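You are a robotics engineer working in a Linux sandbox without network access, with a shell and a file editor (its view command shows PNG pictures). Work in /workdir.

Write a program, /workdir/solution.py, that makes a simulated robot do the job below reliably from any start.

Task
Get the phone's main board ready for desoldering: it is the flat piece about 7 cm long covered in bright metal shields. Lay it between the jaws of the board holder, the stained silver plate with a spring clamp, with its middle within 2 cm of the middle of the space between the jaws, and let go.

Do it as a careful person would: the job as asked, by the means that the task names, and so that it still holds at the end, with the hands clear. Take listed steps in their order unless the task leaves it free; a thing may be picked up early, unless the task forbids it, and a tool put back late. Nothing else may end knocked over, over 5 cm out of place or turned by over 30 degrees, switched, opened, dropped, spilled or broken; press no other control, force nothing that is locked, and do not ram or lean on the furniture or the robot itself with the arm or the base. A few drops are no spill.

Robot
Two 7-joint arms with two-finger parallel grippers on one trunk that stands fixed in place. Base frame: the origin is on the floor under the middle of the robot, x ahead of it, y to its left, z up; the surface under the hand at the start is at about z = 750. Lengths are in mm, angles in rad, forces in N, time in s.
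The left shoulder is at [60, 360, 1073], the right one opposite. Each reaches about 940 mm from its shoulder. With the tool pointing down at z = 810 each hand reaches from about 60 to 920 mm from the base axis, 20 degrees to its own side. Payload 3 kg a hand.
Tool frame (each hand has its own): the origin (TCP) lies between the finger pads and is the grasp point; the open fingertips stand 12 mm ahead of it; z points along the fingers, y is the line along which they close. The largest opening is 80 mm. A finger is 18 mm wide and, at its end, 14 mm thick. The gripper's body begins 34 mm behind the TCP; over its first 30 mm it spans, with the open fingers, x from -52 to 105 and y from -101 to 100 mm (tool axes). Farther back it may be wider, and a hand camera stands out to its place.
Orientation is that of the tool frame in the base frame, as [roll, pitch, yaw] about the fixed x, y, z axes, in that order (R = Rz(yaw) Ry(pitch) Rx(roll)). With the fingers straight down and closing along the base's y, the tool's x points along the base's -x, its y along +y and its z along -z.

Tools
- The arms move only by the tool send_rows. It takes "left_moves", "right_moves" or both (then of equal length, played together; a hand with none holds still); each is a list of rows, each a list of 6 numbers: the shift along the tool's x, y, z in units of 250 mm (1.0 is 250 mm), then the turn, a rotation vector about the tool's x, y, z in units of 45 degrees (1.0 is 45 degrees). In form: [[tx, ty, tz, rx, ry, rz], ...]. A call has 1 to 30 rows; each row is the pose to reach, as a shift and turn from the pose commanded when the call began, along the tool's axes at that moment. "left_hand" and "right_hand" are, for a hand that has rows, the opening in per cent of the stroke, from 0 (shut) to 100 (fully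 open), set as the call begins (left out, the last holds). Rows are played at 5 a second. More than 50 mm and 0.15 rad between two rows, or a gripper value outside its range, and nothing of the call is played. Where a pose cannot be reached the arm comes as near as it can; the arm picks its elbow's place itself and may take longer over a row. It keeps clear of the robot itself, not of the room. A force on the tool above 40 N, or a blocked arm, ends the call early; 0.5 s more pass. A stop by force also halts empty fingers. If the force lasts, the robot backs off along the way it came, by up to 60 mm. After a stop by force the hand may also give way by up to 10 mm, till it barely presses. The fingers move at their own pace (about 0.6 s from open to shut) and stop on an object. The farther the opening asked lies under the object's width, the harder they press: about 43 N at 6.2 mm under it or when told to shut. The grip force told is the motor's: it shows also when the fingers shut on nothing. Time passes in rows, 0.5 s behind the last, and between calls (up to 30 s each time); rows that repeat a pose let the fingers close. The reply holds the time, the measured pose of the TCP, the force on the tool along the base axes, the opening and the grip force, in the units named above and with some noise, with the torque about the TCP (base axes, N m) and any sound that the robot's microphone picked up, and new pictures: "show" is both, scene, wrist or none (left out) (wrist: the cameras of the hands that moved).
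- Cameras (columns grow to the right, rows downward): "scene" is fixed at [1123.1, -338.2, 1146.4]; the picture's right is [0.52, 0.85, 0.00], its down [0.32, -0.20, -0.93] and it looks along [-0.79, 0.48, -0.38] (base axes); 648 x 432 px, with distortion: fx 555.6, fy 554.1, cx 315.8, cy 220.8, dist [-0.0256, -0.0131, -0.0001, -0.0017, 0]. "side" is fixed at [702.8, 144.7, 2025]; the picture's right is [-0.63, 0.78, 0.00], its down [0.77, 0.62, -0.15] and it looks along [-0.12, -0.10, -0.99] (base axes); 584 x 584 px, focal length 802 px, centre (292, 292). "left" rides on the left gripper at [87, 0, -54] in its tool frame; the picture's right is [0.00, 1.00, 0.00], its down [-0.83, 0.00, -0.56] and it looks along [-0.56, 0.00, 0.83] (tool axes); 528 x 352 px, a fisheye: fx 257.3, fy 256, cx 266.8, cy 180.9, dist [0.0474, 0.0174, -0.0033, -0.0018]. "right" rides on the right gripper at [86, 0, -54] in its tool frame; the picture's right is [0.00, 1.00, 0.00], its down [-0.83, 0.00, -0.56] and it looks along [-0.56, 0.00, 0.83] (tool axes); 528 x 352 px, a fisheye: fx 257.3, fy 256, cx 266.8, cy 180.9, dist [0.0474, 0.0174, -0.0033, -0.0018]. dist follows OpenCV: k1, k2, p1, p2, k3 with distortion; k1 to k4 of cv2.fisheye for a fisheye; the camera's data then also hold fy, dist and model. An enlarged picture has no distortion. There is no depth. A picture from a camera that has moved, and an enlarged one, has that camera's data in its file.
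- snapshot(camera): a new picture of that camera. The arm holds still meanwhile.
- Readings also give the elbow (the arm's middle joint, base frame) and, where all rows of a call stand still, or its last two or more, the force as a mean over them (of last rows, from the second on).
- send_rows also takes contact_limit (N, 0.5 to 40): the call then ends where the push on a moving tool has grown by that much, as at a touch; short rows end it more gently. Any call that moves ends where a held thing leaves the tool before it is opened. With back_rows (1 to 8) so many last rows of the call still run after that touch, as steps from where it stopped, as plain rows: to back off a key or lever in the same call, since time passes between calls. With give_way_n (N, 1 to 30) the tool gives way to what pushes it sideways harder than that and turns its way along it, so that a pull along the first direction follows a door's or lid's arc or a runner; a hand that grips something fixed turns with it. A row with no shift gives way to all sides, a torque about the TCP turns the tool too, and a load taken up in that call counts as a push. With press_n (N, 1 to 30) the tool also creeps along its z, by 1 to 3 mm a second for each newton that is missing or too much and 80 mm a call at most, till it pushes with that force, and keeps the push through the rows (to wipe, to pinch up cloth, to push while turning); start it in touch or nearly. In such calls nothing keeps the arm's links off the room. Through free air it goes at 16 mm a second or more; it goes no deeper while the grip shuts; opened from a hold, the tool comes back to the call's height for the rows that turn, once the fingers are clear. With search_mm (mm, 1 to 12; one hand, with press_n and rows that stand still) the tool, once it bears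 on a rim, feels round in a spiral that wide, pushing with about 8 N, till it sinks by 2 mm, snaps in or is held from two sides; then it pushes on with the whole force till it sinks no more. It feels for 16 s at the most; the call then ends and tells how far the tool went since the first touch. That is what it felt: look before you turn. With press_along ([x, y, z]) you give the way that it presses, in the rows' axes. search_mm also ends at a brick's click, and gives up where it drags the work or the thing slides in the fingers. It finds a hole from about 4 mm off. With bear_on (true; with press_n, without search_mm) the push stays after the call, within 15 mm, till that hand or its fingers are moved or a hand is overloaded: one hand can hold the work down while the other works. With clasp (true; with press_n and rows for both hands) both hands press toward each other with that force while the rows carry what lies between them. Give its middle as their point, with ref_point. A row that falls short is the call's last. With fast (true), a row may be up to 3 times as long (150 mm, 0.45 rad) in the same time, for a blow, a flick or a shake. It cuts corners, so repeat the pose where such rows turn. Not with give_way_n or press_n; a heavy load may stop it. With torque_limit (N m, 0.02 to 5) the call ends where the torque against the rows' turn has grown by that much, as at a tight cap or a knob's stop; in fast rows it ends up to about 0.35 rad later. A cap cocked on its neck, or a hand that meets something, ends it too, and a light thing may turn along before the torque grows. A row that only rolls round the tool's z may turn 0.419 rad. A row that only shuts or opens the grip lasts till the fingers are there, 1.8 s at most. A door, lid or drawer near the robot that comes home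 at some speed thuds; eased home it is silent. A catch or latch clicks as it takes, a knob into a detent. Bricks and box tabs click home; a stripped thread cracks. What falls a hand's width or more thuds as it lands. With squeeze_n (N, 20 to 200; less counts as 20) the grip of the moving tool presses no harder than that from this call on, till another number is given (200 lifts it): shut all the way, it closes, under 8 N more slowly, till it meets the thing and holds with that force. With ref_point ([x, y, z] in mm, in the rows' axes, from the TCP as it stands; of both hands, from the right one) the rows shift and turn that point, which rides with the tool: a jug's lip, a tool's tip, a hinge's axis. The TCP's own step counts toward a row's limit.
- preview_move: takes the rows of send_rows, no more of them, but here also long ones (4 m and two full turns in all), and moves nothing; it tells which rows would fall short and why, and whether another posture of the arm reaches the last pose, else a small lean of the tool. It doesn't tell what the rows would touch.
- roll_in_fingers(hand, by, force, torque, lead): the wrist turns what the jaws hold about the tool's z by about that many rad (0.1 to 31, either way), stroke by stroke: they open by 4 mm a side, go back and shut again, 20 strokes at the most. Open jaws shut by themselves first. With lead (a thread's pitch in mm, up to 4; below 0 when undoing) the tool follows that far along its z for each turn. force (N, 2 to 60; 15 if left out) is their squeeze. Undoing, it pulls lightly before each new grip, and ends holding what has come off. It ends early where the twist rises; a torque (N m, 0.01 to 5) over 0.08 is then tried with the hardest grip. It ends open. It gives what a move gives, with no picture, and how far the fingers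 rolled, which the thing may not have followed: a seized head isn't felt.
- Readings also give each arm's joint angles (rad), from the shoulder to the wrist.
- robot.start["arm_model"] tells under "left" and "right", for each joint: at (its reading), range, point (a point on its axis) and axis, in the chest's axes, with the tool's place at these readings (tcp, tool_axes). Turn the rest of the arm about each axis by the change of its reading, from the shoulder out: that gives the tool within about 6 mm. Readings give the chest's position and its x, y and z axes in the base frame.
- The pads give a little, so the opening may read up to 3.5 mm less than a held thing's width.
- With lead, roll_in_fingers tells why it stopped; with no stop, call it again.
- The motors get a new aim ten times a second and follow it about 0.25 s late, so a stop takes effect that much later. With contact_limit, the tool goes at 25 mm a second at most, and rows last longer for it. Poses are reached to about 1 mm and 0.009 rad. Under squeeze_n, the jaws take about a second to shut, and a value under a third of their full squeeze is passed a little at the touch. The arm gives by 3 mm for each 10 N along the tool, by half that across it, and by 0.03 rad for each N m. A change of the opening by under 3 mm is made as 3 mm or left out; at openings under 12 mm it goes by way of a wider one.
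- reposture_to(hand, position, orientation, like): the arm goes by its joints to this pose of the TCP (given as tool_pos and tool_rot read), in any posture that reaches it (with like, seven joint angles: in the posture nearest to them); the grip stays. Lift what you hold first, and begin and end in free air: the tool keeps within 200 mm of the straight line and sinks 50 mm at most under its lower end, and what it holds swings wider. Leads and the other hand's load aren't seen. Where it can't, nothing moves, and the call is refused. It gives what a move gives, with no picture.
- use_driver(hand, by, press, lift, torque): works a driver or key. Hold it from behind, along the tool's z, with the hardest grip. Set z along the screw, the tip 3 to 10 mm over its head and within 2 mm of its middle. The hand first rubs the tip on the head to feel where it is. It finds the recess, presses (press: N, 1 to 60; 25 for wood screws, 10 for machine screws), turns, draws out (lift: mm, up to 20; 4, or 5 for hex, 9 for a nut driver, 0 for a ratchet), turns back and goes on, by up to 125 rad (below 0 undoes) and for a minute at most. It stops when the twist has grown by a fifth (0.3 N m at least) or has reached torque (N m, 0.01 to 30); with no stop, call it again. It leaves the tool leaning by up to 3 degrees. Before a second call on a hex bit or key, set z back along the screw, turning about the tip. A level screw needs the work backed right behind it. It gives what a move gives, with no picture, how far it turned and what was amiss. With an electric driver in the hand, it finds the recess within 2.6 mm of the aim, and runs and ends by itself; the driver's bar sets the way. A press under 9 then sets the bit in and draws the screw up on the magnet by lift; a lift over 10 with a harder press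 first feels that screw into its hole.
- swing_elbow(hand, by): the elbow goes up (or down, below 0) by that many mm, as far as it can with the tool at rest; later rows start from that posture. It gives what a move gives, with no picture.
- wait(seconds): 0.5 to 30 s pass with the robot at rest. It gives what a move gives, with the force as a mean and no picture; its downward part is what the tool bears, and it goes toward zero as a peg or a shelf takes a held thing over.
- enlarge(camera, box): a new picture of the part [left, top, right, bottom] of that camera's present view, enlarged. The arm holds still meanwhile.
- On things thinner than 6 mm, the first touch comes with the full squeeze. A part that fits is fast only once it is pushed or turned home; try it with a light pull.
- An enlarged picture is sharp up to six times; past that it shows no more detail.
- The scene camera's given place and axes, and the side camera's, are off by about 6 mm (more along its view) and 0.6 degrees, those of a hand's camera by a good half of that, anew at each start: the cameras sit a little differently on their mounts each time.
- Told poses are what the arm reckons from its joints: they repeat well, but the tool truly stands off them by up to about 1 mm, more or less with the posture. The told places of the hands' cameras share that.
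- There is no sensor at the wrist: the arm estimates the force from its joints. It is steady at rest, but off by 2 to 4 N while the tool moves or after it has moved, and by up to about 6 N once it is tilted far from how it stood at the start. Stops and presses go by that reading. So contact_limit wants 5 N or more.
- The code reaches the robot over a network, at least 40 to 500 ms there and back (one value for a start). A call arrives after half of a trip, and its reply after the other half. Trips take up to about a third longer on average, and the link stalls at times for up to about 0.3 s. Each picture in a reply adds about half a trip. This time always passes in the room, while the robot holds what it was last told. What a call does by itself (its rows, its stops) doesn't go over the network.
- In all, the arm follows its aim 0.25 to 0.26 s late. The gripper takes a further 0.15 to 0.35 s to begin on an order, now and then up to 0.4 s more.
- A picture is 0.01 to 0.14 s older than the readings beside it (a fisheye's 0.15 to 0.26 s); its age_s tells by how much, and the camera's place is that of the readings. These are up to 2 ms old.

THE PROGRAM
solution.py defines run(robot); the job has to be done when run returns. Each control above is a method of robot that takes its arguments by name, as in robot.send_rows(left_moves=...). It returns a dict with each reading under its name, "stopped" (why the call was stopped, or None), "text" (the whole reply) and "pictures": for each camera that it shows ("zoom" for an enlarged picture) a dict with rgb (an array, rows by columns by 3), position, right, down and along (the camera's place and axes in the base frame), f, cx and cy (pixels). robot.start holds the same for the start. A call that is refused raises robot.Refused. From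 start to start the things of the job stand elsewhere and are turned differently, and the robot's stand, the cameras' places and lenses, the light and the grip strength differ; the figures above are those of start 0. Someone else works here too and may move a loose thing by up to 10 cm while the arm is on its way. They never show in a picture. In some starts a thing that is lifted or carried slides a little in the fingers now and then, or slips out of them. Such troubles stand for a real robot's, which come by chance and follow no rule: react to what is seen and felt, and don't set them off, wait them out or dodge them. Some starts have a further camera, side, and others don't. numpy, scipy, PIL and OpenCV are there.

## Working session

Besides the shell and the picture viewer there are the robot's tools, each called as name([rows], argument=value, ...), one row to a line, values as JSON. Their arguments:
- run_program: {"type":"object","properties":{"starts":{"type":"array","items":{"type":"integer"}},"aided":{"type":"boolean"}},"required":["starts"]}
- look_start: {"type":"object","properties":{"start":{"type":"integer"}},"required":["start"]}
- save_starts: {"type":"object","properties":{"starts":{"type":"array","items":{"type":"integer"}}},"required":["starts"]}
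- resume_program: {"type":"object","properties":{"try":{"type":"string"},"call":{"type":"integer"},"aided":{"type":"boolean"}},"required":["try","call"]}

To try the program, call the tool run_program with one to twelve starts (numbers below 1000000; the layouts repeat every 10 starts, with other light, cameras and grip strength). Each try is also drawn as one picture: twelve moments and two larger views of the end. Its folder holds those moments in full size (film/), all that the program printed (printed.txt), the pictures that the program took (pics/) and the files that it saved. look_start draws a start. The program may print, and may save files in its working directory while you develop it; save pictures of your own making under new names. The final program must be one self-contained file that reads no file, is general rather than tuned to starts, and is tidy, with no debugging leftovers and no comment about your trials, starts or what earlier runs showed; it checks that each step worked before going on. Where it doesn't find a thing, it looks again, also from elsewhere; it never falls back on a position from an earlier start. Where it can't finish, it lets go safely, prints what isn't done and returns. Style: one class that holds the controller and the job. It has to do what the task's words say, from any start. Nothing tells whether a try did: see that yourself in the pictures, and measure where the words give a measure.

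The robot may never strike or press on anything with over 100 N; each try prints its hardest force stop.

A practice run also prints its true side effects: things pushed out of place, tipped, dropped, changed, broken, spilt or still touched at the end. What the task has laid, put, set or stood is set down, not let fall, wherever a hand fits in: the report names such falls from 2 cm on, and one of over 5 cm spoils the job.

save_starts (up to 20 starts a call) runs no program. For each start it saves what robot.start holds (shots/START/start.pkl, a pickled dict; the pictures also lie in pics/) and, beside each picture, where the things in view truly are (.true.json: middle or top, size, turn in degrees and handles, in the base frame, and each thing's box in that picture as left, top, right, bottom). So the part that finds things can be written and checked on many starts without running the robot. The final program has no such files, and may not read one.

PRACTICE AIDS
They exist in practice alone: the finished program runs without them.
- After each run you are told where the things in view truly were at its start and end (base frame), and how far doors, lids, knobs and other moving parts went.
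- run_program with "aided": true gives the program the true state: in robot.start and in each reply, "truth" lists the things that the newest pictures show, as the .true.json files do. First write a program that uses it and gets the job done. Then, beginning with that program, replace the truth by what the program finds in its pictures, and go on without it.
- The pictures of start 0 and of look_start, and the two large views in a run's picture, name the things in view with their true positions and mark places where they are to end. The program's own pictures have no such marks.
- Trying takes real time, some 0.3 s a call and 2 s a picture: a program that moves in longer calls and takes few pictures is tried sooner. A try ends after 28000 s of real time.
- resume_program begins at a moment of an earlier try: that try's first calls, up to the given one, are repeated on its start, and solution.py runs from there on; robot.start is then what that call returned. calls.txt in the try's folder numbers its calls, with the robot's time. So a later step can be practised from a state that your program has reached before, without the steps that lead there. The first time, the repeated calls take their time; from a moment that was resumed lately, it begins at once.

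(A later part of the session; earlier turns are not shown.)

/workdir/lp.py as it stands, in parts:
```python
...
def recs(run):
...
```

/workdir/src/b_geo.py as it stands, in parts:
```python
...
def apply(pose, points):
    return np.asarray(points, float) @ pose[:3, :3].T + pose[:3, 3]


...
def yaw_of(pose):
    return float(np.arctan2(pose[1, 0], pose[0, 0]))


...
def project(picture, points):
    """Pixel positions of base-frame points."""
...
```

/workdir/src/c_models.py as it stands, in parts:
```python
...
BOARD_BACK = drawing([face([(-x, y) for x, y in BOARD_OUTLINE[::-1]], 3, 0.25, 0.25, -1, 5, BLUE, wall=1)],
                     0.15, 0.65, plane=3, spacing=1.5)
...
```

```bash
cd /workdir && cat src/a_head.py src/b_geo.py src/c_models.py src/d_vision.py
```

```text
"""Seat a phone's main board between the jaws of a spring board holder.

Lengths are in mm, angles in rad. A pose is a 4 x 4 matrix. Board and holder are
found by fitting drawings of them to the pictures of the hand cameras.
"""
from collections import namedtuple

import cv2
import numpy as np
from scipy.optimize import least_squares
from scipy.spatial.transform import Rotation


# ---------------------------------------------------------------- geometry

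def pose_of(x=0.0, y=0.0, z=0.0, yaw=0.0, pitch=0.0, roll=0.0):
    pose = np.eye(4)
    pose[:3, :3] = Rotation.from_euler("xyz", [roll, pitch, yaw]).as_matrix()
    pose[:3, 3] = x, y, z
    return pose


def apply(pose, points):
    return np.asarray(points, float) @ pose[:3, :3].T + pose[:3, 3]


def shifted(pose, by):
    """The pose moved along the base axes."""
    return pose_of(*by) @ pose


def at_height(pose, z):
    return shifted(pose, (0, 0, z - pose[2, 3]))


def between(a, b):
    """Pose b in the axes of pose a."""
    return np.linalg.inv(a) @ b


def gap(a, b):
    """The distance and the angle between two poses."""
    step = between(a, b)
    return np.linalg.norm(step[:3, 3]), Rotation.from_matrix(step[:3, :3]).magnitude()


def line(a, b, step):
    """Poses on the way from a to b, step mm apart at the most and with a turn to match."""
    distance, angle = gap(a, b)
    count = int(max(distance / step, angle / min(0.12, step / 60))) + 1
    shift, turn = between(a, b)[:3, 3], Rotation.from_matrix(between(a, b)[:3, :3]).as_rotvec()
    return [a @ pose_of(*shift * i / count, *Rotation.from_rotvec(turn * i / count).as_euler("xyz")[::-1])
            for i in range(1, count + 1)]


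def yaw_of(pose):
    return float(np.arctan2(pose[1, 0], pose[0, 0]))


def tilt_of(pose):
    return float(np.arccos(min(1.0, abs(pose[2, 2]))))


def wrap(angle):
    return (angle + np.pi) % (2 * np.pi) - np.pi


def project(picture, points):
    """Pixel positions of base-frame points."""
    ray = np.asarray(points, float) - picture["position"]
    x, y, z = (ray @ np.asarray(picture[axis]) for axis in ("right", "down", "along"))
    k = picture.get("dist")
    if picture.get("model") == "fisheye":
        radius = np.hypot(x, y) + 1e-9
        angle = np.arctan2(radius, z)
        scale = angle * np.polyval([*k[3::-1], 1], angle ** 2) / radius
    else:
        scale = 1 / np.maximum(z, 1e-3)
        if k is not None:
            scale = scale * np.polyval([k[1], k[0], 1], np.minimum((x * x + y * y) * scale ** 2, 1.5))
    return np.stack([picture["cx"] + picture["f"] * x * scale,
                     picture["cy"] + picture.get("fy", picture["f"]) * y * scale], -1)


def in_view(picture, pixels):
    rows, columns = picture["rgb"].shape[:2]
    return np.all((pixels > 1) & (pixels < (columns - 2, rows - 2)), -1)


def sample(image, pixels):
    pixels = np.clip(pixels, -9, 9999).astype(np.float32)
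    return cv2.remap(image, pixels[..., 0], pixels[..., 1], cv2.INTER_LINEAR, borderMode=cv2.BORDER_REPLICATE)


# ---------------------------------------------------------------- drawings

RED, BLUE = 0, 2


def box(x, y, length, width):
    return [(x + i * length / 2, y + j * width / 2) for i, j in ((-1, -1), (1, -1), (1, 1), (-1, 1))]


def disc(x, y, radius):
    return [(x + radius * np.cos(a), y + radius * np.sin(a)) for a in np.arange(0.5, 8) * np.pi / 4]


def face(outline, z, red, blue, contrast, reach, channel=RED, wall=0.0):
    """A flat face of a thing, its outline anticlockwise.

    red and blue are its tones. contrast is 1 or -1 where it is brighter or darker than its
    surroundings in the given channel, 0 where it may be either. reach is how far off its
    edges can be told from their neighbours (0: they are not used). wall is its side's height.
    """
    return dict(outline=np.array(outline, float), z=z, tones=(red, blue), contrast=contrast,
                reach=reach, channel=channel, wall=wall)


def drawing(faces, rim_red, rim_blue, plane, spacing):
    """A thing's faces with points along their edges; rim_* are the tones around it (None: any)."""
    edges = []
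    for f in faces:
        if not f["reach"]:
            continue
        for a, b in zip(f["outline"], np.roll(f["outline"], -1, 0)):
            length = np.linalg.norm(b - a)
            count = max(1, int(length / spacing))
            normal = (b - a)[::-1] * (1, -1) / length
            edges += [(*(a + (b - a) * (i + 0.5) / count), f["z"], *normal, 0,
                       f["contrast"], f["reach"], f["channel"], f["wall"]) for i in range(count)]
    edges = np.array(edges)
    return dict(faces=faces, rim=(rim_red, rim_blue), plane=plane, spacing=spacing, points=edges[:, :3],
                normals=edges[:, 3:6], contrast=edges[:, 6], reach=edges[:, 7],
                channel=edges[:, 8].astype(int), wall=edges[:, 9])


# The board: origin in the middle of its underside, x along it, the tabs toward -y.
BOARD_OUTLINE = [(-30.9, -13.9), (-26.7, -14), (-25, -7), (-6.4, -7.2), (-6.5, -19.1), (10.3, -19.6), (11, -7.2),
                 (19.1, -7.3), (19.2, -19.4), (25.8, -19.8), (28.2, -13.3), (26.6, -7.3), (30.9, -7.2),
                 (30.9, 19.6), (-21.8, 19.7), (-30.9, 17.8)]
SHIELD_HOLES = (
    [disc(4.3, y, 0.5) for y in (-2.7, 2.8, 8.3)] + [disc(11, y, 0.5) for y in (0.9, 5.2)]
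    + [disc(x, y, 0.5) for x in (8.2, 10.4, 12.6, 22.1, 24.35, 26.6) for y in (-1.3, 7.4)]
    + [box(x, 2.8, 1.75, 1.15) for x in (7.55, 10.35, 13.1, 22.05, 24.55, 27.05)]
    + [box(x, y, 0.75, 1.85) for x in (14.6, 17.35) for y in (-2.75, 0, 5.5, 8.25)])
BOARD = drawing([
    face(BOARD_OUTLINE, 1, 0.2, 0.15, -1, 5, BLUE, wall=1),
    face([(-29.7, -1.8), (-26, -6.2), (-3.7, -6.3), (-1.1, -3.8), (-1.1, 16.9), (-3.8, 18.9), (-25, 18.5),
          (-29.7, 14.5)], 3, 0.9, 0.9, 1, 2, wall=2),
    face([(-28.8, -1.4), (-25.6, -5.3), (-4.1, -5.4), (-2, -3.4), (-2, 16.4), (-4.1, 18), (-24.6, 17.6),
          (-28.8, 14.1)], 3, 0.25, 0.2, -1, 2, wall=-2),
    face([(-25.4, 5.5), (-21.9, -2.6), (-18.4, -2.6), (-18.4, 12.6), (-14.9, 14.4), (-14.9, 17.3), (-18.9, 14.4),
          (-25.4, 16.4), (-25.4, 12.9), (-23.9, 12.5)], 2, 0.9, 0.9, 1, 3, wall=1),
    face(box(-9.3, 4.9, 12.4, 12.4), 1, 0.55, 0.5, 1, 0),
    face(box(-9.3, 4.9, 8, 8), 1, 0.35, 0.15, -1, 0),
    face([(1.1, 13), (23.4, 13), (25.7, 15.2), (25.2, 19.1), (1.9, 19.1)], 3, 0.9, 0.9, 1, 3, wall=2),
    face(box(15.33, 2.8, 27.75, 18.4), 3, 0.9, 0.9, 1, 3, wall=2),
    *(face(hole, 3, 0.2, 0.2, -1, 1) for hole in SHIELD_HOLES),
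], None, 0.65, plane=2.5, spacing=1.5)

# The board lying upside down, turned over about its y axis.
BOARD_BACK = drawing([face([(-x, y) for x, y in BOARD_OUTLINE[::-1]], 3, 0.25, 0.25, -1, 5, BLUE, wall=1)],
                     0.15, 0.65, plane=3, spacing=1.5)

# The holder: origin on its plate midway between the jaws, x toward the sprung jaw.
HOLDER = drawing([
    face([(-28, -40.3), (76, -40.3), (79.5, -37), (79.5, 37), (76, 40.3), (-28, 40.3)], 0, 0.8, 0.8, 1, 6, wall=3),
    face(box(-31, 0, 6, 80.6), 0, 0.7, 0.7, 1, 0),
    *(face(disc(x, y, r), 0, 0.6, 0.58, -1, 0) for x, y, r in ((3, -3, 17), (-21, 28, 9), (-21, -27, 9))),
    face(box(-36.45, 0, 6.5, 73.6), 6.7, 0.8, 0.8, 0, 2),
    *(face(box(-36.35, y, 11.7, 5.7), 11.9, 0.7, 0.7, 0, 1) for y in (-0.25, 11.65)),
    *(face(disc(20.4, y, 2.3), 0, 0.15, 0.3, -1, 4) for y in (-32.9, 32.9)),
    face([(52.5, 25.3), (62.5, 26), (64.8, 28.5), (67, 26.5), (77.1, 26.9), (77.5, 39.6), (52.4, 39.5)],
         0, 0.2, 0.2, -1, 6),
], 0.15, None, plane=0, spacing=2.5)


# ---------------------------------------------------------------- finding a drawing in a picture

def template(model, yaw, resolution):
    """For each of the red and blue channels: the drawing seen from above, and its mask."""
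    fine, rim = 4, 5
    half = int(max(np.abs(f["outline"]).max() for f in model["faces"]) * 1.2 / resolution + rim)
    size = (2 * half + 1) * fine
    turn = pose_of(yaw=yaw)[:2, :2]
    tones, inside = np.zeros((size, size, 2), np.float32), np.zeros((size, size), np.uint8)
    for f in model["faces"]:
        corners = np.round((f["outline"] @ turn.T * fine / resolution + (size - 1) / 2) * 8).astype(np.int32)
        cv2.fillPoly(tones, [corners], f["tones"], shift=3)
        cv2.fillPoly(inside, [corners], 1, shift=3)
    around = cv2.distanceTransform(1 - inside, cv2.DIST_L2, 3) < rim * fine / resolution
    layers = []
    for i, rim_tone in enumerate(model["rim"]):
        tone = np.where(inside, tones[..., i], 0.4 if rim_tone is None else rim_tone)
        mask = inside if rim_tone is None else around
        tone, mask = (cv2.resize(a.astype(np.float32), (2 * half + 1,) * 2, interpolation=cv2.INTER_AREA)
                      for a in (tone, mask))
        layers.append((cv2.GaussianBlur(tone, (0, 0), 0.7), mask))
    return layers


def search(model, picture, plane, extent, yaws, resolution, count):
    """The most likely poses of a thing lying in a plane, within extent (x, y) of the plane's origin."""
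    templates = [template(model, yaw, resolution) for yaw in yaws]
    half = templates[0][0][0].shape[0] // 2
    xs, ys = (np.arange(-(int(e / resolution) + half), int(e / resolution) + half + 1) * resolution for e in extent)
    fine = np.meshgrid(*((v[:, None] + np.array([-0.25, 0.25]) * resolution).ravel() for v in (xs, ys)))
    pixels = project(picture, apply(plane, np.dstack([*fine, np.full_like(fine[0], model["plane"])])))
    view = np.dstack([sample(picture["rgb"], pixels) / 255, in_view(picture, pixels)]).astype(np.float32)
    view = cv2.GaussianBlur(cv2.resize(view, (len(xs), len(ys)), interpolation=cv2.INTER_AREA), (0, 0), 0.7)
    channels = [np.ascontiguousarray(view[..., c]) for c in (RED, BLUE)]
    scores = []
    for layers in templates:
        score = 0
        for image, (tone, mask) in zip(channels, layers):
            weight = mask / mask.sum()
            tone = tone - (tone * weight).sum()
            mean, square, product = (cv2.matchTemplate(a, b, cv2.TM_CCORR) for a, b in
                                     ((image, weight), (image * image, weight), (image, tone * weight)))
            score = score + product / np.sqrt((np.abs(square - mean ** 2) + 4e-4) * (tone ** 2 * weight).sum()) / 2
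        scores.append(score * view[half:-half, half:-half, 3])
    scores = np.array(scores)
    grid_x, grid_y = np.meshgrid(xs[half:-half], ys[half:-half])
    poses = []
    for _ in range(count):
        turn, row, column = np.unravel_index(scores.argmax(), scores.shape)
        x, y = grid_x[row, column], grid_y[row, column]
        poses.append((float(scores[turn, row, column]), plane @ pose_of(x, y, yaw=yaws[turn])))
        near = np.hypot(grid_x - x, grid_y - y) < 20
        scores[(np.abs(wrap(np.asarray(yaws) - yaws[turn])) < 0.8)[:, None, None] & near] = -1
    return poses


def find_edges(model, picture, image, pose, reach):
    """Looks up to reach mm across each of the drawing's visible edges for that edge in the picture.

    Returns the edge points (the thing's axes), where they were seen (pixels), the picture's
    directions across them, their misses (mm) and how clear each is (0 to 1).
    """
    points, normals = model["points"].copy(), model["normals"]
    eye = apply(np.linalg.inv(pose), picture["position"]) - points
    wall_shows = model["wall"] * (eye * normals).sum(1) / np.abs(eye[:, 2])
    dark_wall = (wall_shows > 0) & (model["wall"] > 0) & (model["contrast"] < 0)
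    points[dark_wall, 2] -= model["wall"][dark_wall]
    used = (model["reach"] >= reach) & (dark_wall | (wall_shows < 0.25))
    used &= in_view(picture, project(picture, apply(pose, points)))
    points, normals, contrast, channel = points[used], normals[used], model["contrast"][used], model["channel"][used]
    if len(points) < 20:
        return None
    along = np.cross([0, 0, 1], normals)
    steps = np.linspace(-reach, reach, 25)
    profile = 0
    for side in (-0.15, 0, 0.15):
        line = (points + side * min(reach, 2) * along)[:, None] + steps[:, None] * normals[:, None]
        profile = profile + sample(image, project(picture, apply(pose, line)))[np.arange(len(points)), :, channel] / 3
    fall = profile[:, :-4] + profile[:, 1:-3] - profile[:, 3:-1] - profile[:, 4:]
    fall = np.where(contrast[:, None] == 0, np.abs(fall), fall * contrast[:, None]) / 2
    fall /= profile.mean(1, keepdims=True) + 20
    steps = steps[2:-2]
    best = (fall * np.exp(-0.5 * (steps / reach) ** 2))[:, 1:-1].argmax(1) + 1
    before, peak, after = (fall[np.arange(len(best)), best + i] for i in (-1, 0, 1))
    miss = steps[best] + (steps[1] - steps[0]) * np.clip((after - before) / (4 * peak - 2 * (before + after) + 1e-6), -1, 1)
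    clear = np.clip(peak / 0.12 - 0.25, 0, 1) * (peak >= np.maximum(before, after) * 0.97)
    seen = project(picture, apply(pose, points + miss[:, None] * normals))
    tangent = project(picture, apply(pose, points + miss[:, None] * normals + along)) - seen
    across = tangent[:, ::-1] * (1, -1) / np.linalg.norm(tangent, axis=1, keepdims=True)
    return points, seen, across, miss, clear


def fit(model, picture, guess, widest, slack_z, slack_tilt):
    """Refines a pose on edges up to widest mm off; height and tilt are held to the guess with the given slack.

    Returns the share of the edges that were found in place, and the pose.
    """
    image = picture["rgb"].astype(np.float32)
    pixel = np.linalg.norm(guess[:3, 3] - picture["position"]) / picture["f"]
    slack = np.array([20, 20, slack_z, 0.3, slack_tilt, slack_tilt])
    change = np.zeros(6)
    finest = max(0.7, 3 * pixel)
    for reach in (max(r, finest) for r in (4, 3, 2, 2, 1, 1, 0.7, 0.7) if r <= widest):
        edges = find_edges(model, picture, cv2.GaussianBlur(image, (0, 0), max(0.6, reach / pixel / 8)),
                           guess @ pose_of(*change), reach)
        if edges is None:
            return 0.0, guess
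        points, seen, across, miss, clear = edges

        def errors(c):
            off = ((project(picture, apply(guess @ pose_of(*c), points)) - seen) * across).sum(1) * pixel / (reach / 7)
            return np.r_[clear * off / (1 + off * off) ** 0.25, c / slack]

        change = least_squares(errors, change, loss="soft_l1", x_scale=[1, 1, 1, .02, .02, .02], max_nfev=12).x
    return float(np.mean(clear * (np.abs(miss) < finest / 2.5))), guess @ pose_of(*change)



def features(picture):
    """Pixel positions of the small details in an enlarged picture, and their looks."""
    grey = cv2.cvtColor(picture["rgb"], cv2.COLOR_RGB2GRAY)
    spots, looks = cv2.SIFT_create(contrastThreshold=0.02).detectAndCompute(grey, None)
    return np.array([spot.pt for spot in spots]).reshape(-1, 2), looks


def camera_pose(picture):
    pose = pose_of(*picture["position"])
    pose[:3, :3] = np.transpose([picture[axis] for axis in ("right", "down", "along")])
    return pose


def marks_of(model, picture, pose):
    """The details on a flat thing of known pose: their places on it, and their looks."""
    pixels, looks = features(picture)
    camera = between(pose @ pose_of(z=model["plane"]), camera_pose(picture))
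    rays = np.c_[(pixels - (picture["cx"], picture["cy"])) / picture["f"], np.ones(len(pixels))] @ camera[:3, :3].T
    places = camera[:3, 3] - rays * camera[2, 3] / rays[:, 2:]
    outline = model["faces"][0]["outline"].astype(np.float32)
    inside = np.array([cv2.pointPolygonTest(outline, (x, y), False) > 0 for x, y, _ in places])
    return places[inside], looks[inside]


def recognise(model, marks, picture):
    """The poses, however steep, that a flat thing may have by where its marks show in a picture."""
    pixels, looks = features(picture)
    if len(pixels) < 10:
        return []
    matches = {a.trainIdx: a.queryIdx for a, b in cv2.BFMatcher().knnMatch(marks[1], looks, k=2)
               if a.distance < 0.85 * b.distance}
    if len(matches) < 8:
        return []
    places, pixels = marks[0][list(matches.values())], pixels[list(matches)]
    agree = cv2.findHomography(places[:, :2], pixels, cv2.RANSAC, 5)[1].ravel() > 0
    if agree.sum() < 8:
        return []
    lens = np.array([[picture["f"], 0, picture["cx"]], [0, picture["f"], picture["cy"]], [0, 0, 1]])
    _, turns, shifts, _ = cv2.solvePnPGeneric(places[agree], pixels[agree], lens, None, flags=cv2.SOLVEPNP_IPPE)
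    return [camera_pose(picture) @ pose_of(*shift.ravel(), *Rotation.from_rotvec(turn.ravel()).as_euler("xyz")[::-1])
            @ pose_of(z=-model["plane"]) for turn, shift in zip(turns, shifts)
            if np.isfinite([turn, shift]).all() and 40 < shift[2, 0] < 400]
```

```bash
cd /workdir && sed -n 205,300p src/e_job.py; cat dev.py; cat x8.py; cat s.sh n.sh mk.sh
```

```text
            self.board, self.side, self.picture = pose, side, picture
        return seen

    def see_holder(self, guess, picture=None):
        """Whether the holder stands at about the guess; its pose is kept."""
        picture = picture or self.close_up(guess @ pose_of(20), 85)
        quality, pose = locate(HOLDER, picture, guess, 20, 6, 0.005)
        self.note("see_holder", quality, pose)
        self.holder_seen = quality > 0.35
        if self.holder_seen:
            self.holder = pose
        return self.holder_seen

    def spot_board(self, picture):
        """Searches a hand camera's whole picture and checks the likely places from close up."""
        plane = pose_of(*self.measured()[:2, 3], BENCH_Z)
        if self.marks is not None and self.see_board(plane, BOARD, 100):
            return True
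        extent = min(330, 1.4 * (picture["position"][2] - BENCH_Z))
        return any(self.see_board(guess, side) for side in ((BOARD,) if self.marks is None else (BOARD, BOARD_BACK))
                   for _, guess in search(side, picture, plane, (extent,) * 2, ALL_YAWS, 1.5, 4))

    def spot_holder(self):
        plane = pose_of(*self.measured()[:2, 3], PLATE_Z)
        if self.holder is not None and self.see_holder(self.holder):
            return True
        picture = self.snapshot()
        extent = min(400, 1.8 * (picture["position"][2] - PLATE_Z))
        found = any(self.see_holder(guess) for _, guess in search(HOLDER, picture, plane, (extent,) * 2, ALL_YAWS, 3, 4))
        if found and self.lane is None:
            self.lane = self.holder[:2, 3]
        return found

    def find_holder(self):
        """Looks over the place where the holder was last, then from farther off."""
        views = [pose_of(450, 40, 950), pose_of(520, -100, 950, 0.5), pose_of(400, 120, 950, 0.3)]
        if self.holder is not None:
            views.insert(0, pose_of(self.lane[0] - 20, self.lane[1] - 60, TRAVEL_Z))
        for view in views:
            self.travel(view)
            if self.spot_holder():
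                return
        raise RuntimeError("the board holder is not to be seen")

    def find_board(self):
        """Looks where the board was last, then from more and more places along the bench."""
        if self.board is not None and self.see_board(self.board, self.side):
            return
        last = self.measured() if self.board is None else self.board
        x, y = self.lane
        views = [pose_of(last[0, 3], min(last[1, 3], y), TRAVEL_Z)]
        views += sorted((pose_of(x, y - along, TRAVEL_Z + 30, yaw) for along, yaw in
                         ((60, 0), (200, 0.4), (340, -0.4), (480, 0.4), (620, -0.4))), key=lambda v: gap(v, last)[0])
        for view in [None] + [view for view in views if self.reaches(self.hand, view[:3, 3])]:
            if view is not None:
                self.travel(view)
            picture = self.snapshot()
            if self.spot_board(picture):
                if self.rest is None:
                    self.choose_rest(picture)
                return
        raise RuntimeError("the board is not to be seen")

    def choose_rest(self, picture):
        """Keeps the clearest spot of the mat that both hands reach."""
        x, y = self.lane
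        spots = np.dstack(np.meshgrid(x + np.arange(-100, 160, 2), y + np.arange(-640, -80, 2), BENCH_Z))
        free = bare_mat(picture, spots) | (np.linalg.norm(spots - self.board[:3, 3], axis=-1) < 42)
        room = cv2.distanceTransform(np.pad(free, 1).astype(np.uint8), cv2.DIST_L2, 5)[1:-1, 1:-1]
        room *= self.reaches("left", spots) & self.reaches("right", spots)
        self.rest = spots[np.unravel_index(room.argmax(), room.shape)]
        self.note("rest", self.rest, room.max() * 2)

    def see_grip(self, picture=None):
        """Whether the board is seen in the hand; how it lies there is kept."""
        guess = self.measured() @ self.grip
        quality, pose = locate(self.side, picture or self.close_up(guess, 48), guess, 10, 2, 0.1)
        self.note("grip", quality, between(self.measured(), pose))
        seen = quality > 0.4 and self.holds() and gap(guess, pose)[0] < 15
        if seen:
            self.board, self.grip = pose, between(self.measured(), pose)
        return seen

    def check_both(self):
        """Measures the held board and the holder in one picture."""
        picture = self.close_up(self.holder @ pose_of(12, 0, 5), 68)
        if not self.see_grip(picture):
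            raise RuntimeError("the board is not seen in the hand")
        if not self.see_holder(self.holder, picture):
            raise RuntimeError("the holder is not where it was")
        self.note("both", between(self.holder, self.board), self.front_edge())

    def note(self, *what):
        pass

    # -------- taking the board


def _fmt(v):
    if isinstance(v, np.ndarray) and v.shape == (4, 4):
        r = Rotation.from_matrix(v[:3, :3]).as_euler('xyz', degrees=True)
        return f"[{v[0,3]:.1f} {v[1,3]:.1f} {v[2,3]:.1f} y{r[2]:.1f} p{r[1]:.1f} r{r[0]:.1f}]"
    if isinstance(v, np.ndarray): return str(np.round(v, 1))
    if isinstance(v, (float, np.floating)): return f"{v:.2f}"
    return str(v)

def _note(self, *what):
    extra = ''
    t = self.reply.get('truth')
    if t and what[0] in ('lag', 'seated', 'width', 'grip', 'see_board'):
        for x in t:
            if x['name'] == 'phone main board': extra += f" B{x['centre']} y{x['yaw']} t{x['tilt']} {x['foot_top_z']}"
            if x['name'] == 'holder jaw': extra += f" jaw {x['now']}"
            if x['name'] == 'board holder': extra += f" H{x['centre']} y{x['yaw']}"
    with open('notes.txt', 'a') as f:
        print(f"{self.reply['time']:.1f} {self.hand[0]}", *map(_fmt, what), extra, file=f)
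BoardSeater.note = _note
_send = BoardSeater.send
def _send2(self, poses, opening=None, **o):
    r = _send(self, poses, opening, **o)
    if r: self.note('STOP', r, self.measured(), self.reply[self.hand + '_wrist_force'], self.reply[self.hand + '_grip_width'], self.reply.get('sound'))
    return r
BoardSeater.send = _send2
import pickle
_locate = locate
_n = [0]
def locate(model, picture, guess, *a):
    r = _locate(model, picture, guess, *a)
    if picture is not None:
        _n[0] += 1
        with open('locate.pkl', 'ab') as f:
            pickle.dump(('BOARD' if model is BOARD else 'HOLDER', {k: v for k, v in picture.items() if k != 'rgb'}, cv2.imencode('.png', picture['rgb'])[1], guess, a, r), f)
    return r
def _works(self, step):
    try: step()
    except (RuntimeError, self.robot.Refused) as e:
        self.note("FAIL", step.__name__, str(e)[:60]); return False
    return True
BoardSeater.works = _works


def run(robot):
    s = BoardSeater(robot)
    s.make_room(); s.hand = 'right'; s.find_board()
    for _ in range(3):
        try:
            s.pick(); s.lift(); s.set_down(); break
        except RuntimeError: s.recover(); s.find_board()
    for i in range(6):
        s.works(s.find_board)
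        s.note('SIDE', s.side is BOARD, s.board)
        if np.hypot(*(s.board[:2, 3] - s.rest[:2])) > 25:
            try:
                s.pick(); s.lift(); s.set_down(); s.find_board()
            except RuntimeError: s.recover(); continue
        if not s.works(s.turn_over): s.works(s.recover)
#!/bin/bash
# compact story of a run
grep -E "${2:-DROP|FAIL|width|costs| way [0-9]|seated|its limit|left the tool}" /workdir/runs/$1/notes.txt | grep -v "FAIL attempt dropped" | sed -E 's/ H\[.*//; s/ jaw.*//; s/\.[0-9]+//g; s/ +/ /g; s/FAIL attempt //; s/a finger has come down on something/HIGH/; s/the fingers have not closed on the board.s edges/MISS/; s/stopped in //; s/\((left|right) hand\): //; s/the held thing left the tool.*/LEFT/; s/^[0-9]+ [lr] (way|HIGH|MISS|width)/\1/; s/(width [0-9]+) \[[^]]*\].*/\1/; s/costs \[[^]]*\] //; s/^([0-9]+) [lr] /\1 /; s/STOP.*its limit/LIMIT/' | awk '{ if ($0 ~ /^(way|HIGH|MISS|width)/) printf " %s", $0; else printf "\n%s", $0 } END {print ""}' | sed -E 's/ +/ /g' | cut -c1-${3:-110}
#!/bin/bash
# n.sh RUNDIR [pattern] [lines] [width]
grep -E "${2:-.}" /workdir/runs/$1/notes.txt | sed -E 's/the commanded pose[^[]*//; s/\(the readings are from after the stop\); //; s/the force on the tool changed by as much as was asked/touch/; s/the force on the tool passed its limit at//; s/stopped in //; s/ \((left|right) hand\)//; s/\.0([], ])/\1/g; s/ H\[.*//' | head -${3:-100} | cut -c1-${4:-150}
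#!/bin/bash
cd /workdir; cat src/*.py $@ > solution.py; python -m py_compile solution.py
```

```bash
cd /workdir && ./n.sh 026_start18 'SIDE|FAIL|foot|over|width|STOP|see_board' 120 200; cat runs/026_start3/printed.txt | head -30
```

```text
8.4 r see_board True 0.80 [617.8 -245.5 754.1 y0.2 p-0 r-0.8]  B[616, -245, 754] y-90 t0 [753, 756]
12.8 r see_board True 0.80 [618.5 -244.7 753 y0.2 p0.3 r-0.6]  B[616, -245, 754] y-90 t0 [753, 756]
20.7 r STOP row 19: touch; [620.7 -244.3 768.3 y-0 p0.2 r-0] [1.3, 1.3, 0.1] 0.00 None 
25 r see_board True 0.80 [618.9 -245.1 752.8 y0.1 p0.3 r-0.5]  B[616, -245, 754] y-90 t0 [753, 756]
25 r see_board True 0.80 [618.9 -245.1 752.9 y0.1 p0.2 r-0.6]  B[616, -245, 754] y-90 t0 [753, 756]
32.5 r STOP row 10: touch; [622.1 -245.3 765.5 y0.5 p0 r-0] [1, 0, 0.6] 58.80 None 
39.7 r width 38.40 [622.4 -245.2 765.5 y0.5 p0 r-0]  B[616, -245, 755] y-89 t1 [753, 757]
50.8 r STOP row 14: touch; [567.3 -201.4 765.4 y-40.4 p-0.3 r0] [0.3, 0.8, -0.6] 38.40 None 
55.4 r see_board True 0.83 [564.4 -199.1 752.8 y-40.1 p0.3 r-0.6]  B[563, -198, 754] y-130 t0 [753, 756]
55.4 r SIDE True [564.4 -199.1 752.8 y-40.1 p0.3 r-0.6] 
57.5 r see_board True 0.83 [564.4 -199.4 753.3 y-40.1 p0.4 r-0.6]  B[563, -198, 754] y-130 t0 [753, 756]
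64.5 r STOP row 10: touch; [568.1 -201.8 767.3 y-40.1 p-16.8 r-0] [0.2, 0, 0.7] 59.40 None 
71.9 r width 38.40 [568.2 -201.7 767.3 y-40.1 p-16.8 r-0]  B[563, -198, 755] y-130 t1 [753, 757]
81 r STOP row 13: touch; [548.3 -186.3 780.8 y-40.3 p51.6 r0.1] [2, 0.1, -1.2] 38.40 None 
83.4 r foot [-34.5 -0 24.9 y-0.3 p51.6 r0.1] 26.47 
88.2 r over [567.5 -201.2 783.3 y-39.7 p34.7 r0.2] 38.40 
95 r see_board True 0.09 [562 -196.9 764.6 y-41.6 p37.6 r4.9]  B[575, -207, 754] y-130 t180 [753, 756]
95 r see_board True 0.04 [562 -200.6 755.8 y-3.3 p7.6 r-0.3]  B[575, -207, 754] y-130 t180 [753, 756]
95 r see_board True 0.13 [678.2 -81.6 765.2 y164.4 p-6.7 r1.4]  B[575, -207, 754] y-130 t180 [753, 756]
95 r see_board True 0.12 [676 -100.9 735.7 y-6.1 p-8.4 r9.5]  B[575, -207, 754] y-130 t180 [753, 756]
95 r see_board True 0.21 [661.9 -63.3 759.2 y-97.4 p-3.8 r-0.3]  B[575, -207, 754] y-130 t180 [753, 756]
95 r see_board True 0.07 [750.6 -46.8 750.6 y12.6 p-1.7 r-4.6]  B[575, -207, 754] y-130 t180 [753, 756]
95 r see_board False 0.27 [575.9 -208.4 753.4 y-40.3 p0.3 r-0.7]  B[575, -207, 754] y-130 t180 [753, 756]
95 r see_board False 0.21 [582.2 -197.8 756.3 y140.3 p-1.9 r-0.3]  B[575, -207, 754] y-130 t180 [753, 756]
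95 r see_board False 0.05 [564.2 -200.7 750.1 y-91.1 p0.6 r-2.5]  B[575, -207, 754] y-130 t180 [753, 756]
95 r see_board False 0.04 [572.5 -199.9 760.5 y-177.9 p0.7 r-0.2]  B[575, -207, 754] y-130 t180 [753, 756]
104 r see_board True 0.04 [560.7 -200.9 753.4 y-8.2 p-0 r-0.2]  B[575, -207, 754] y-130 t180 [753, 756]
104 r see_board True 0.08 [671 -98.4 736.4 y-7.6 p-10 r22.8]  B[575, -207, 754] y-130 t180 [753, 756]
104 r see_board True 0.05 [679.8 -81.6 766.7 y167.7 p-4.3 r-3.6]  B[575, -207, 754] y-130 t180 [753, 756]
104 r see_board True 0.14 [554.6 59.8 773.9 y-63.1 p4.9 r2.8]  B[575, -207, 754] y-130 t180 [753, 756]
104 r see_board True 0.12 [648.4 -73.1 774.8 y-92.4 p-1 r-3.4]  B[575, -207, 754] y-130 t180 [753, 756]
104 r see_board False 0.31 [577.2 -207.8 753.5 y-40 p-0.1 r0]  B[575, -207, 754] y-130 t180 [753, 756]
104 r see_board False 0.23 [584.6 -198.2 754.6 y140.3 p-0.7 r-0.7]  B[575, -207, 754] y-130 t180 [753, 756]
104 r see_board False 0.28 [520.2 -111.1 774.8 y-175.2 p7.3 r21.1]  B[575, -207, 754] y-130 t180 [753, 756]
104 r see_board False 0.29 [523.1 -98.9 746.1 y4.1 p-5.1 r-9.6]  B[575, -207, 754] y-130 t180 [753, 756]
112.2 r see_board True 0.10 [530.9 -112.2 760.1 y2.4 p-7.4 r11.4]  B[575, -207, 754] y-130 t180 [753, 756]
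112.2 r see_board True 0.16 [564 79.7 765.7 y-85.9 p-7.3 r1]  B[575, -207, 754] y-130 t180 [753, 756]
112.2 r see_board True 0.05 [683.6 -78.2 762.5 y159.2 p-6.6 r4.2]  B[575, -207, 754] y-130 t180 [753, 756]
112.2 r see_board True 0.08 [674.8 -57.3 742.3 y-98.2 p5.3 r0.6]  B[575, -207, 754] y-130 t180 [753, 756]
112.2 r see_board True 0.17 [345.9 -271.3 751.8 y-90.8 p1.4 r-0]  B[575, -207, 754] y-130 t180 [753, 756]
112.2 r see_board False 0.32 [575.9 -207.9 754.9 y-40.2 p0.4 r-0.6]  B[575, -207, 754] y-130 t180 [753, 756]
112.2 r see_board False 0.21 [581.1 -195.8 760.1 y140.4 p-2.1 r-0.1]  B[575, -207, 754] y-130 t180 [753, 756]
112.2 r see_board False 0.26 [669 130.8 750.6 y-2.7 p-1.8 r-2.4]  B[575, -207, 754] y-130 t180 [753, 756]
112.2 r see_board False 0.38 [734.4 134.8 754.5 y173 p0.5 r6.5]  B[575, -207, 754] y-130 t180 [753, 756]
121.5 r see_board True 0.02 [543.7 -263.6 750.8 y-11.8 p0.3 r-2.1]  B[575, -207, 754] y-130 t180 [753, 756]
121.5 r see_board True 0.07 [659.6 -99.4 750.6 y-7.2 p-5.4 r2]  B[575, -207, 754] y-130 t180 [753, 756]
121.5 r see_board True 0.01 [705.8 -343 752.3 y-90.2 p0.4 r-3.2]  B[575, -207, 754] y-130 t180 [753, 756]
121.5 r see_board True 0.02 [716.4 -380.9 753.7 y78.9 p0.2 r-0.9]  B[575, -207, 754] y-130 t180 [753, 756]
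121.5 r see_board True 0.07 [534.7 -23.1 754.8 y-70.4 p-1.7 r3]  B[575, -207, 754] y-130 t180 [753, 756]
121.5 r see_board False 0.52 [577.7 -207.3 752.7 y-39.9 p-0.1 r-0.1]  B[575, -207, 754] y-130 t180 [753, 756]
121.5 r see_board False 0.36 [585.7 -197.7 752.8 y140.1 p-0 r0.4]  B[575, -207, 754] y-130 t180 [753, 756]
121.5 r see_board False 0.17 [519.5 -120.6 774.9 y-176.8 p2.4 r11.4]  B[575, -207, 754] y-130 t180 [753, 756]
121.5 r see_board False 0.26 [522.6 -99.4 749.6 y4 p-3.2 r-6.3]  B[575, -207, 754] y-130 t180 [753, 756]
130.8 r see_board True 0.06 [549.8 7.9 752.9 y8.4 p-6.9 r0.7]  B[575, -207, 754] y-130 t180 [753, 756]
130.8 r see_board True 0.05 [568.5 89.2 756.1 y-80.9 p-2.2 r19.8]  B[575, -207, 754] y-130 t180 [753, 756]
130.8 r see_board True 0.13 [640 -99.1 780.6 y-4 p-0.9 r-17.5]  B[575, -207, 754] y-130 t180 [753, 756]
130.8 r see_board True 0.08 [713.6 -72.8 734.1 y172.7 p6.2 r5.9]  B[575, -207, 754] y-130 t180 [753, 756]
130.8 r see_board True 0.05 [851.6 -236.7 754.8 y-147.5 p-1 r-0.2]  B[575, -207, 754] y-130 t180 [753, 756]
130.8 r see_board False 0.43 [577.4 -205 755.8 y-40.3 p-0 r-0.7]  B[575, -207, 754] y-130 t180 [753, 756]
130.8 r see_board False 0.30 [580.6 -189.2 762.3 y140.6 p1.3 r-0.2]  B[575, -207, 754] y-130 t180 [753, 756]
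130.8 r see_board False 0.24 [733.1 136.7 758.5 y172.9 p0.9 r6.3]  B[575, -207, 754] y-130 t180 [753, 756]
130.8 r see_board False 0.16 [724.1 142.5 752 y173.9 p-1 r6.5]  B[575, -207, 754] y-130 t180 [753, 756]
141 r see_board True 0.00 [551.6 -414.8 753 y-8.6 p0 r0]  B[575, -207, 754] y-130 t180 [753, 756]
141 r see_board True 0.15 [653.8 -108.9 754.3 y-9.3 p-5.3 r-2.2]  B[575, -207, 754] y-130 t180 [753, 756]
141 r see_board True 0.02 [694.6 -335.5 754.1 y-78.7 p0.5 r3.9]  B[575, -207, 754] y-130 t180 [753, 756]
141 r see_board True 0.01 [721.3 -355.4 752.2 y130.8 p-3.3 r-4.4]  B[575, -207, 754] y-130 t180 [753, 756]
141 r see_board True 0.00 [691.6 -349.3 752.4 y-30.1 p2.2 r-1.4]  B[575, -207, 754] y-130 t180 [753, 756]
141 r see_board False 0.75 [576.2 -209.4 751.5 y-39.9 p-0 r-0.6]  B[575, -207, 754] y-130 t180 [753, 756]
141 r SIDE False [576.2 -209.4 751.5 y-39.9 p-0 r-0.6] 
148.7 r see_board False 0.29 [576 -208.6 752.9 y-40.2 p0.1 r-0.6]  B[575, -207, 754] y-130 t180 [753, 756]
148.7 r see_board True 0.05 [573 -207.2 759.1 y-1.8 p2.9 r-3.8]  B[575, -207, 754] y-130 t180 [753, 756]
148.7 r see_board True 0.07 [686 -80 759.2 y167.5 p-5.2 r-1.2]  B[575, -207, 754] y-130 t180 [753, 756]
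148.7 r see_board True 0.18 [676.8 -98.5 735.7 y-7.6 p-9.1 r6.2]  B[575, -207, 754] y-130 t180 [753, 756]
148.7 r see_board True 0.21 [653.5 -66.2 762.4 y-91.6 p4.9 r-4.4]  B[575, -207, 754] y-130 t180 [753, 756]
148.7 r see_board True 0.02 [668.3 -363.5 755.2 y-157.2 p2.4 r-3.5]  B[575, -207, 754] y-130 t180 [753, 756]
148.7 r see_board False 0.28 [576.1 -208.5 752.8 y-40.3 p0.1 r-0.7]  B[575, -207, 754] y-130 t180 [753, 756]
148.7 r see_board False 0.19 [582.6 -197.9 755.5 y140.4 p-1.9 r-1.3]  B[575, -207, 754] y-130 t180 [753, 756]
148.7 r see_board False 0.04 [575.5 -202.3 754.3 y-178.2 p4 r-0.8]  B[575, -207, 754] y-130 t180 [753, 756]
148.7 r see_board False 0.02 [594 -218.5 752.1 y-12.9 p0.5 r1.4]  B[575, -207, 754] y-130 t180 [753, 756]
157.7 r see_board True 0.04 [574.1 -210.8 772.7 y-0.2 p4.8 r-3.4]  B[575, -207, 754] y-130 t180 [753, 756]
157.7 r see_board True 0.06 [661 -103.5 748.9 y-7.6 p-7.9 r-2.2]  B[575, -207, 754] y-130 t180 [753, 756]
157.7 r see_board True 0.09 [681.8 -72 761.9 y-178.7 p1.4 r1.2]  B[575, -207, 754] y-130 t180 [753, 756]
157.7 r see_board True 0.02 [720.9 -390.9 752.8 y99.3 p-1.4 r-4.5]  B[575, -207, 754] y-130 t180 [753, 756]
157.7 r see_board True 0.02 [781.6 -396.7 752.6 y177.9 p2.9 r1]  B[575, -207, 754] y-130 t180 [753, 756]
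157.7 r see_board False 0.38 [577.2 -208.1 753.1 y-40 p-0 r0.1]  B[575, -207, 754] y-130 t180 [753, 756]
157.7 r see_board False 0.26 [581.5 -197.9 758.4 y138.9 p2.9 r3.6]  B[575, -207, 754] y-130 t180 [753, 756]
157.7 r see_board False 0.33 [521.9 -113.4 775.3 y-174.6 p4.2 r18.9]  B[575, -207, 754] y-130 t180 [753, 756]
157.7 r see_board False 0.32 [522.1 -99.3 747.5 y4.8 p-3.1 r-8.8]  B[575, -207, 754] y-130 t180 [753, 756]
165.8 r see_board True 0.04 [544.6 -267.5 749 y1.6 p2.8 r0.6]  B[575, -207, 754] y-130 t180 [753, 756]
165.8 r see_board True 0.08 [658.3 -100.8 752.1 y-6.8 p-4.6 r0.7]  B[575, -207, 754] y-130 t180 [753, 756]
165.8 r see_board True 0.01 [704.5 -342.9 753 y-93.2 p0.5 r-0]  B[575, -207, 754] y-130 t180 [753, 756]
165.8 r see_board True 0.01 [714.4 -379.9 753.2 y64.4 p-0.7 r1.1]  B[575, -207, 754] y-130 t180 [753, 756]
165.8 r see_board True 0.07 [536 -14.9 747.4 y-71.3 p0.4 r5.6]  B[575, -207, 754] y-130 t180 [753, 756]
165.8 r see_board False 0.53 [577.5 -207.1 752.7 y-40 p-0.2 r-0.1]  B[575, -207, 754] y-130 t180 [753, 756]
165.8 r see_board False 0.37 [585.5 -197.5 752.9 y139.9 p0.1 r0.4]  B[575, -207, 754] y-130 t180 [753, 756]
165.8 r see_board False 0.26 [522.7 -98.6 749.3 y-175.8 p4 r6.2]  B[575, -207, 754] y-130 t180 [753, 756]
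165.8 r see_board False 0.27 [522.4 -99.9 750.5 y4 p-3.1 r-6.4]  B[575, -207, 754] y-130 t180 [753, 756]
175.1 r see_board True 0.09 [529.3 -111.4 765.6 y1.2 p-3.1 r5.6]  B[575, -207, 754] y-130 t180 [753, 756]
175.1 r see_board True 0.16 [563.9 79.6 765.9 y-86.2 p-7.3 r1.5]  B[575, -207, 754] y-130 t180 [753, 756]
175.1 r see_board True 0.05 [672.8 -77.9 773.7 y163.8 p-9.6 r-0.4]  B[575, -207, 754] y-130 t180 [753, 756]
175.1 r see_board True 0.07 [668 -59.3 752.8 y-98 p-0.6 r-0.8]  B[575, -207, 754] y-130 t180 [753, 756]
175.1 r see_board True 0.17 [344.9 -273 750.3 y-90.3 p0.6 r-1.2]  B[575, -207, 754] y-130 t180 [753, 756]
175.1 r see_board False 0.31 [576 -208 754.8 y-40.2 p0.4 r-0.7]  B[575, -207, 754] y-130 t180 [753, 756]
175.1 r see_board False 0.20 [581.1 -195.7 760.4 y140.4 p-2.2 r-0.1]  B[575, -207, 754] y-130 t180 [753, 756]
175.1 r see_board False 0.26 [668.7 130.6 751.1 y-2.2 p-1.4 r-2.5]  B[575, -207, 754] y-130 t180 [753, 756]
175.1 r see_board False 0.37 [734.4 134.7 754.6 y172.8 p0.6 r6.6]  B[575, -207, 754] y-130 t180 [753, 756]
184.6 r see_board True 0.00 [551.1 -415.1 753 y-8.6 p0 r0]  B[575, -207, 754] y-130 t180 [753, 756]
184.6 r see_board True 0.15 [654.1 -108.5 753.7 y-9.2 p-5.3 r-2.1]  B[575, -207, 754] y-130 t180 [753, 756]
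184.6 r see_board True 0.01 [694.1 -337 754.3 y-73.2 p2.6 r3.6]  B[575, -207, 754] y-130 t180 [753, 756]
184.6 r see_board True 0.01 [721.4 -355.7 755 y130 p3.3 r-2.1]  B[575, -207, 754] y-130 t180 [753, 756]
184.6 r see_board True 0.00 [693.5 -344.3 752.6 y-40.1 p0.5 r-0.3]  B[575, -207, 754] y-130 t180 [753, 756]
184.6 r see_board False 0.74 [576.3 -209.4 751.3 y-39.9 p-0 r-0.6]  B[575, -207, 754] y-130 t180 [753, 756]
199.5 r STOP row 9: touch; [579.5 -212.1 767.4 y-39.7 p-17.6 r0.1] [-2, 0.9, 5.1] 59.40 None 
206.6 r width 38.10 [579.5 -212.1 767.4 y-39.6 p-17.5 r-0]  B[574, -208, 756] y-131 t176 [753, 758]
215.1 r STOP row 12: touch; [560 -196 780 y-39.8 p51.6 r-0] [1.3, 0.6, -2.3] 38.10 None 
217.5 r foot [-34.8 0.2 26.2 y0.1 p51.6 r0] 26.47 
222 r STOP row 21: the held thing left the tool; [579.2 -211.1 777.2 y-40.2 p34.5 r0] [0.5, 0.4, -0.7] 30.20 None 
222 r FAIL turn_over row 21: the held thing left the tool 
226.1 r see_board False 0.11 [568.5 -200 773 y-37.1 p53.5 r-3.9]  B[572, -184, 783] y-125 t75 [753, 814]
226.1 r see_board True 0.10 [582.8 -211.8 755.2 y-1 p1.9 r1.3]  B[572, -184, 783] y-125 t75 [753, 814]
```

```bash
cd /workdir && cat lp.py; cat tools.py | head -30; cat > bk.py <<'EOF'
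import numpy as np, cv2, pickle
from lp import recs
exec(open('src/a_head.py').read()+open('src/b_geo.py').read()+open('src/c_models.py').read()+open('src/d_vision.py').read())
out=[]
for run,c in (('026_start18',(576,-208.5)),('026_start3',(576,-209))):
    R=recs(run)
    k=0
    for i,(name,pic,guess,a,r) in enumerate(R):
        if name=='HOLDER' and np.hypot(*(r[1][:2,3]-c))<3 and abs(yaw_of(r[1])+0.7)<0.1:
            print(run,i,round(r[0],2),pic['position'].round(0) if hasattr(pic['position'],'round') else pic['position'],pic['rgb'].shape)
            im=pic['rgb'].copy()
            px=project(pic,apply(r[1],[(x,y,3) for x,y in BOARD_BACK['faces'][0]['outline']]))
            for p in px: cv2.circle(im,tuple(int(v) for v in p),2,(255,0,0),-1)
            if k<6: out.append(cv2.resize(im,(400,400)))
            k+=1
rows=[np.hstack(out[i:i+3]) for i in range(0,len(out)-2,3)]
cv2.imwrite('view/a.png',np.vstack(rows)[...,::-1])
EOF
python bk.py | head -30
```

```text
from vt import *
import pickle
def recs(run):
    out=[]
    with open(f'runs/{run}/locate.pkl','rb') as f:
        while True:
            try: r=pickle.load(f)
            except EOFError: break
            kind,pic,png,guess,a,res=r
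            pic=dict(pic,rgb=cv2.imdecode(png,1)); out.append((kind,pic,guess,a,res))
    return out
if __name__=='__main__':
    ims=[]
    for run in sys.argv[1:]:
        for i,(kind,pic,guess,a,res) in enumerate(recs(run)):
            if kind=='BOARD' and a[1]==2 and res[0]<0.4:
                print(run,i,round(res[0],2),desc(guess),desc(res[1]))
                ims.append(cv2.resize(overlay(pic,(BOARD,guess),sc=1),(400,400)))
    save(grid(ims[:6],3),'a.png')
import json, numpy as np, cv2
from PIL import Image
def load(path):
    d = json.load(open(path[:-4]+'.json'))
    for k in ('position','right','down','along','dist'):
        if k in d: d[k] = np.array(d[k], float)
    d['rgb'] = np.array(Image.open(path).convert('RGB'))
    return d
def save(im, name): Image.fromarray(im).save('/workdir/view/'+name)
def grid(ims, n):
    h = max(i.shape[0] for i in ims); w = max(i.shape[1] for i in ims)
    M = np.zeros((h*((len(ims)+n-1)//n), w*n, 3), np.uint8)
    for k, im in enumerate(ims):
        if im.ndim == 2: im = np.dstack([im]*3)
        M[k//n*h:k//n*h+im.shape[0], k%n*w:k%n*w+im.shape[1]] = im
    return M
GOAL={0:(543,265),1:(543,165),2:(543,265),3:(543,215),4:(543,215),5:(493,215),6:(543,165),7:(543,215),8:(543,215),9:(543,265)}
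BOARD_XY={0:(612,-195),1:(588,-278),2:(607,-195),3:(584,-218),4:(581,-258),5:(543,-255),6:(609,-259),7:(617,-266),8:(616,-245),9:(587,-168)}
026_start18 16 0.27 [ 500. -145.  886.] (528, 528, 3)
026_start18 25 0.31 [ 470. -193.  956.] (528, 528, 3)
026_start18 34 0.32 [461. -91. 985.] (528, 528, 3)
026_start18 43 0.52 [ 463. -298.  986.] (528, 528, 3)
026_start18 61 0.75 [ 462. -372.  986.] (528, 528, 3)
026_start18 62 0.29 [ 510. -155.  871.] (528, 528, 3)
026_start18 68 0.28 [ 510. -155.  871.] (528, 528, 3)
026_start18 77 0.38 [ 489. -209.  956.] (528, 528, 3)
026_start18 86 0.53 [ 462. -298.  986.] (528, 528, 3)
026_start18 95 0.31 [461. -92. 985.] (528, 528, 3)
026_start18 104 0.74 [ 461. -372.  986.] (528, 528, 3)
026_start18 105 0.25 [ 503. -149.  792.] (528, 528, 3)
026_start18 129 0.27 [ 501. -147.  887.] (528, 528, 3)
026_start18 138 0.31 [ 472. -194.  957.] (528, 528, 3)
026_start18 147 0.32 [463. -92. 987.] (528, 528, 3)
026_start18 156 0.52 [ 463. -299.  986.] (528, 528, 3)
026_start18 174 0.77 [ 462. -371.  987.] (528, 528, 3)
026_start18 175 0.3 [ 511. -157.  872.] (528, 528, 3)
026_start18 181 0.29 [ 511. -157.  872.] (528, 528, 3)
026_start18 190 0.38 [ 491. -211.  957.] (528, 528, 3)
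026_start18 199 0.52 [ 463. -299.  987.] (528, 528, 3)
026_start18 208 0.32 [463. -92. 987.] (528, 528, 3)
026_start18 217 0.75 [ 461. -372.  987.] (528, 528, 3)
026_start18 218 0.23 [ 504. -150.  793.] (528, 528, 3)
026_start18 219 0.15 [ 512. -157.  885.] (528, 528, 3)
026_start3 16 0.38 [ 504. -144.  884.] (528, 528, 3)
026_start3 25 0.35 [ 474. -192.  955.] (528, 528, 3)
026_start3 34 0.39 [462. -98. 985.] (528, 528, 3)
026_start3 43 0.59 [ 459. -306.  986.] (528, 528, 3)
026_start3 61 0.78 [ 461. -378.  985.] (528, 528, 3)
```

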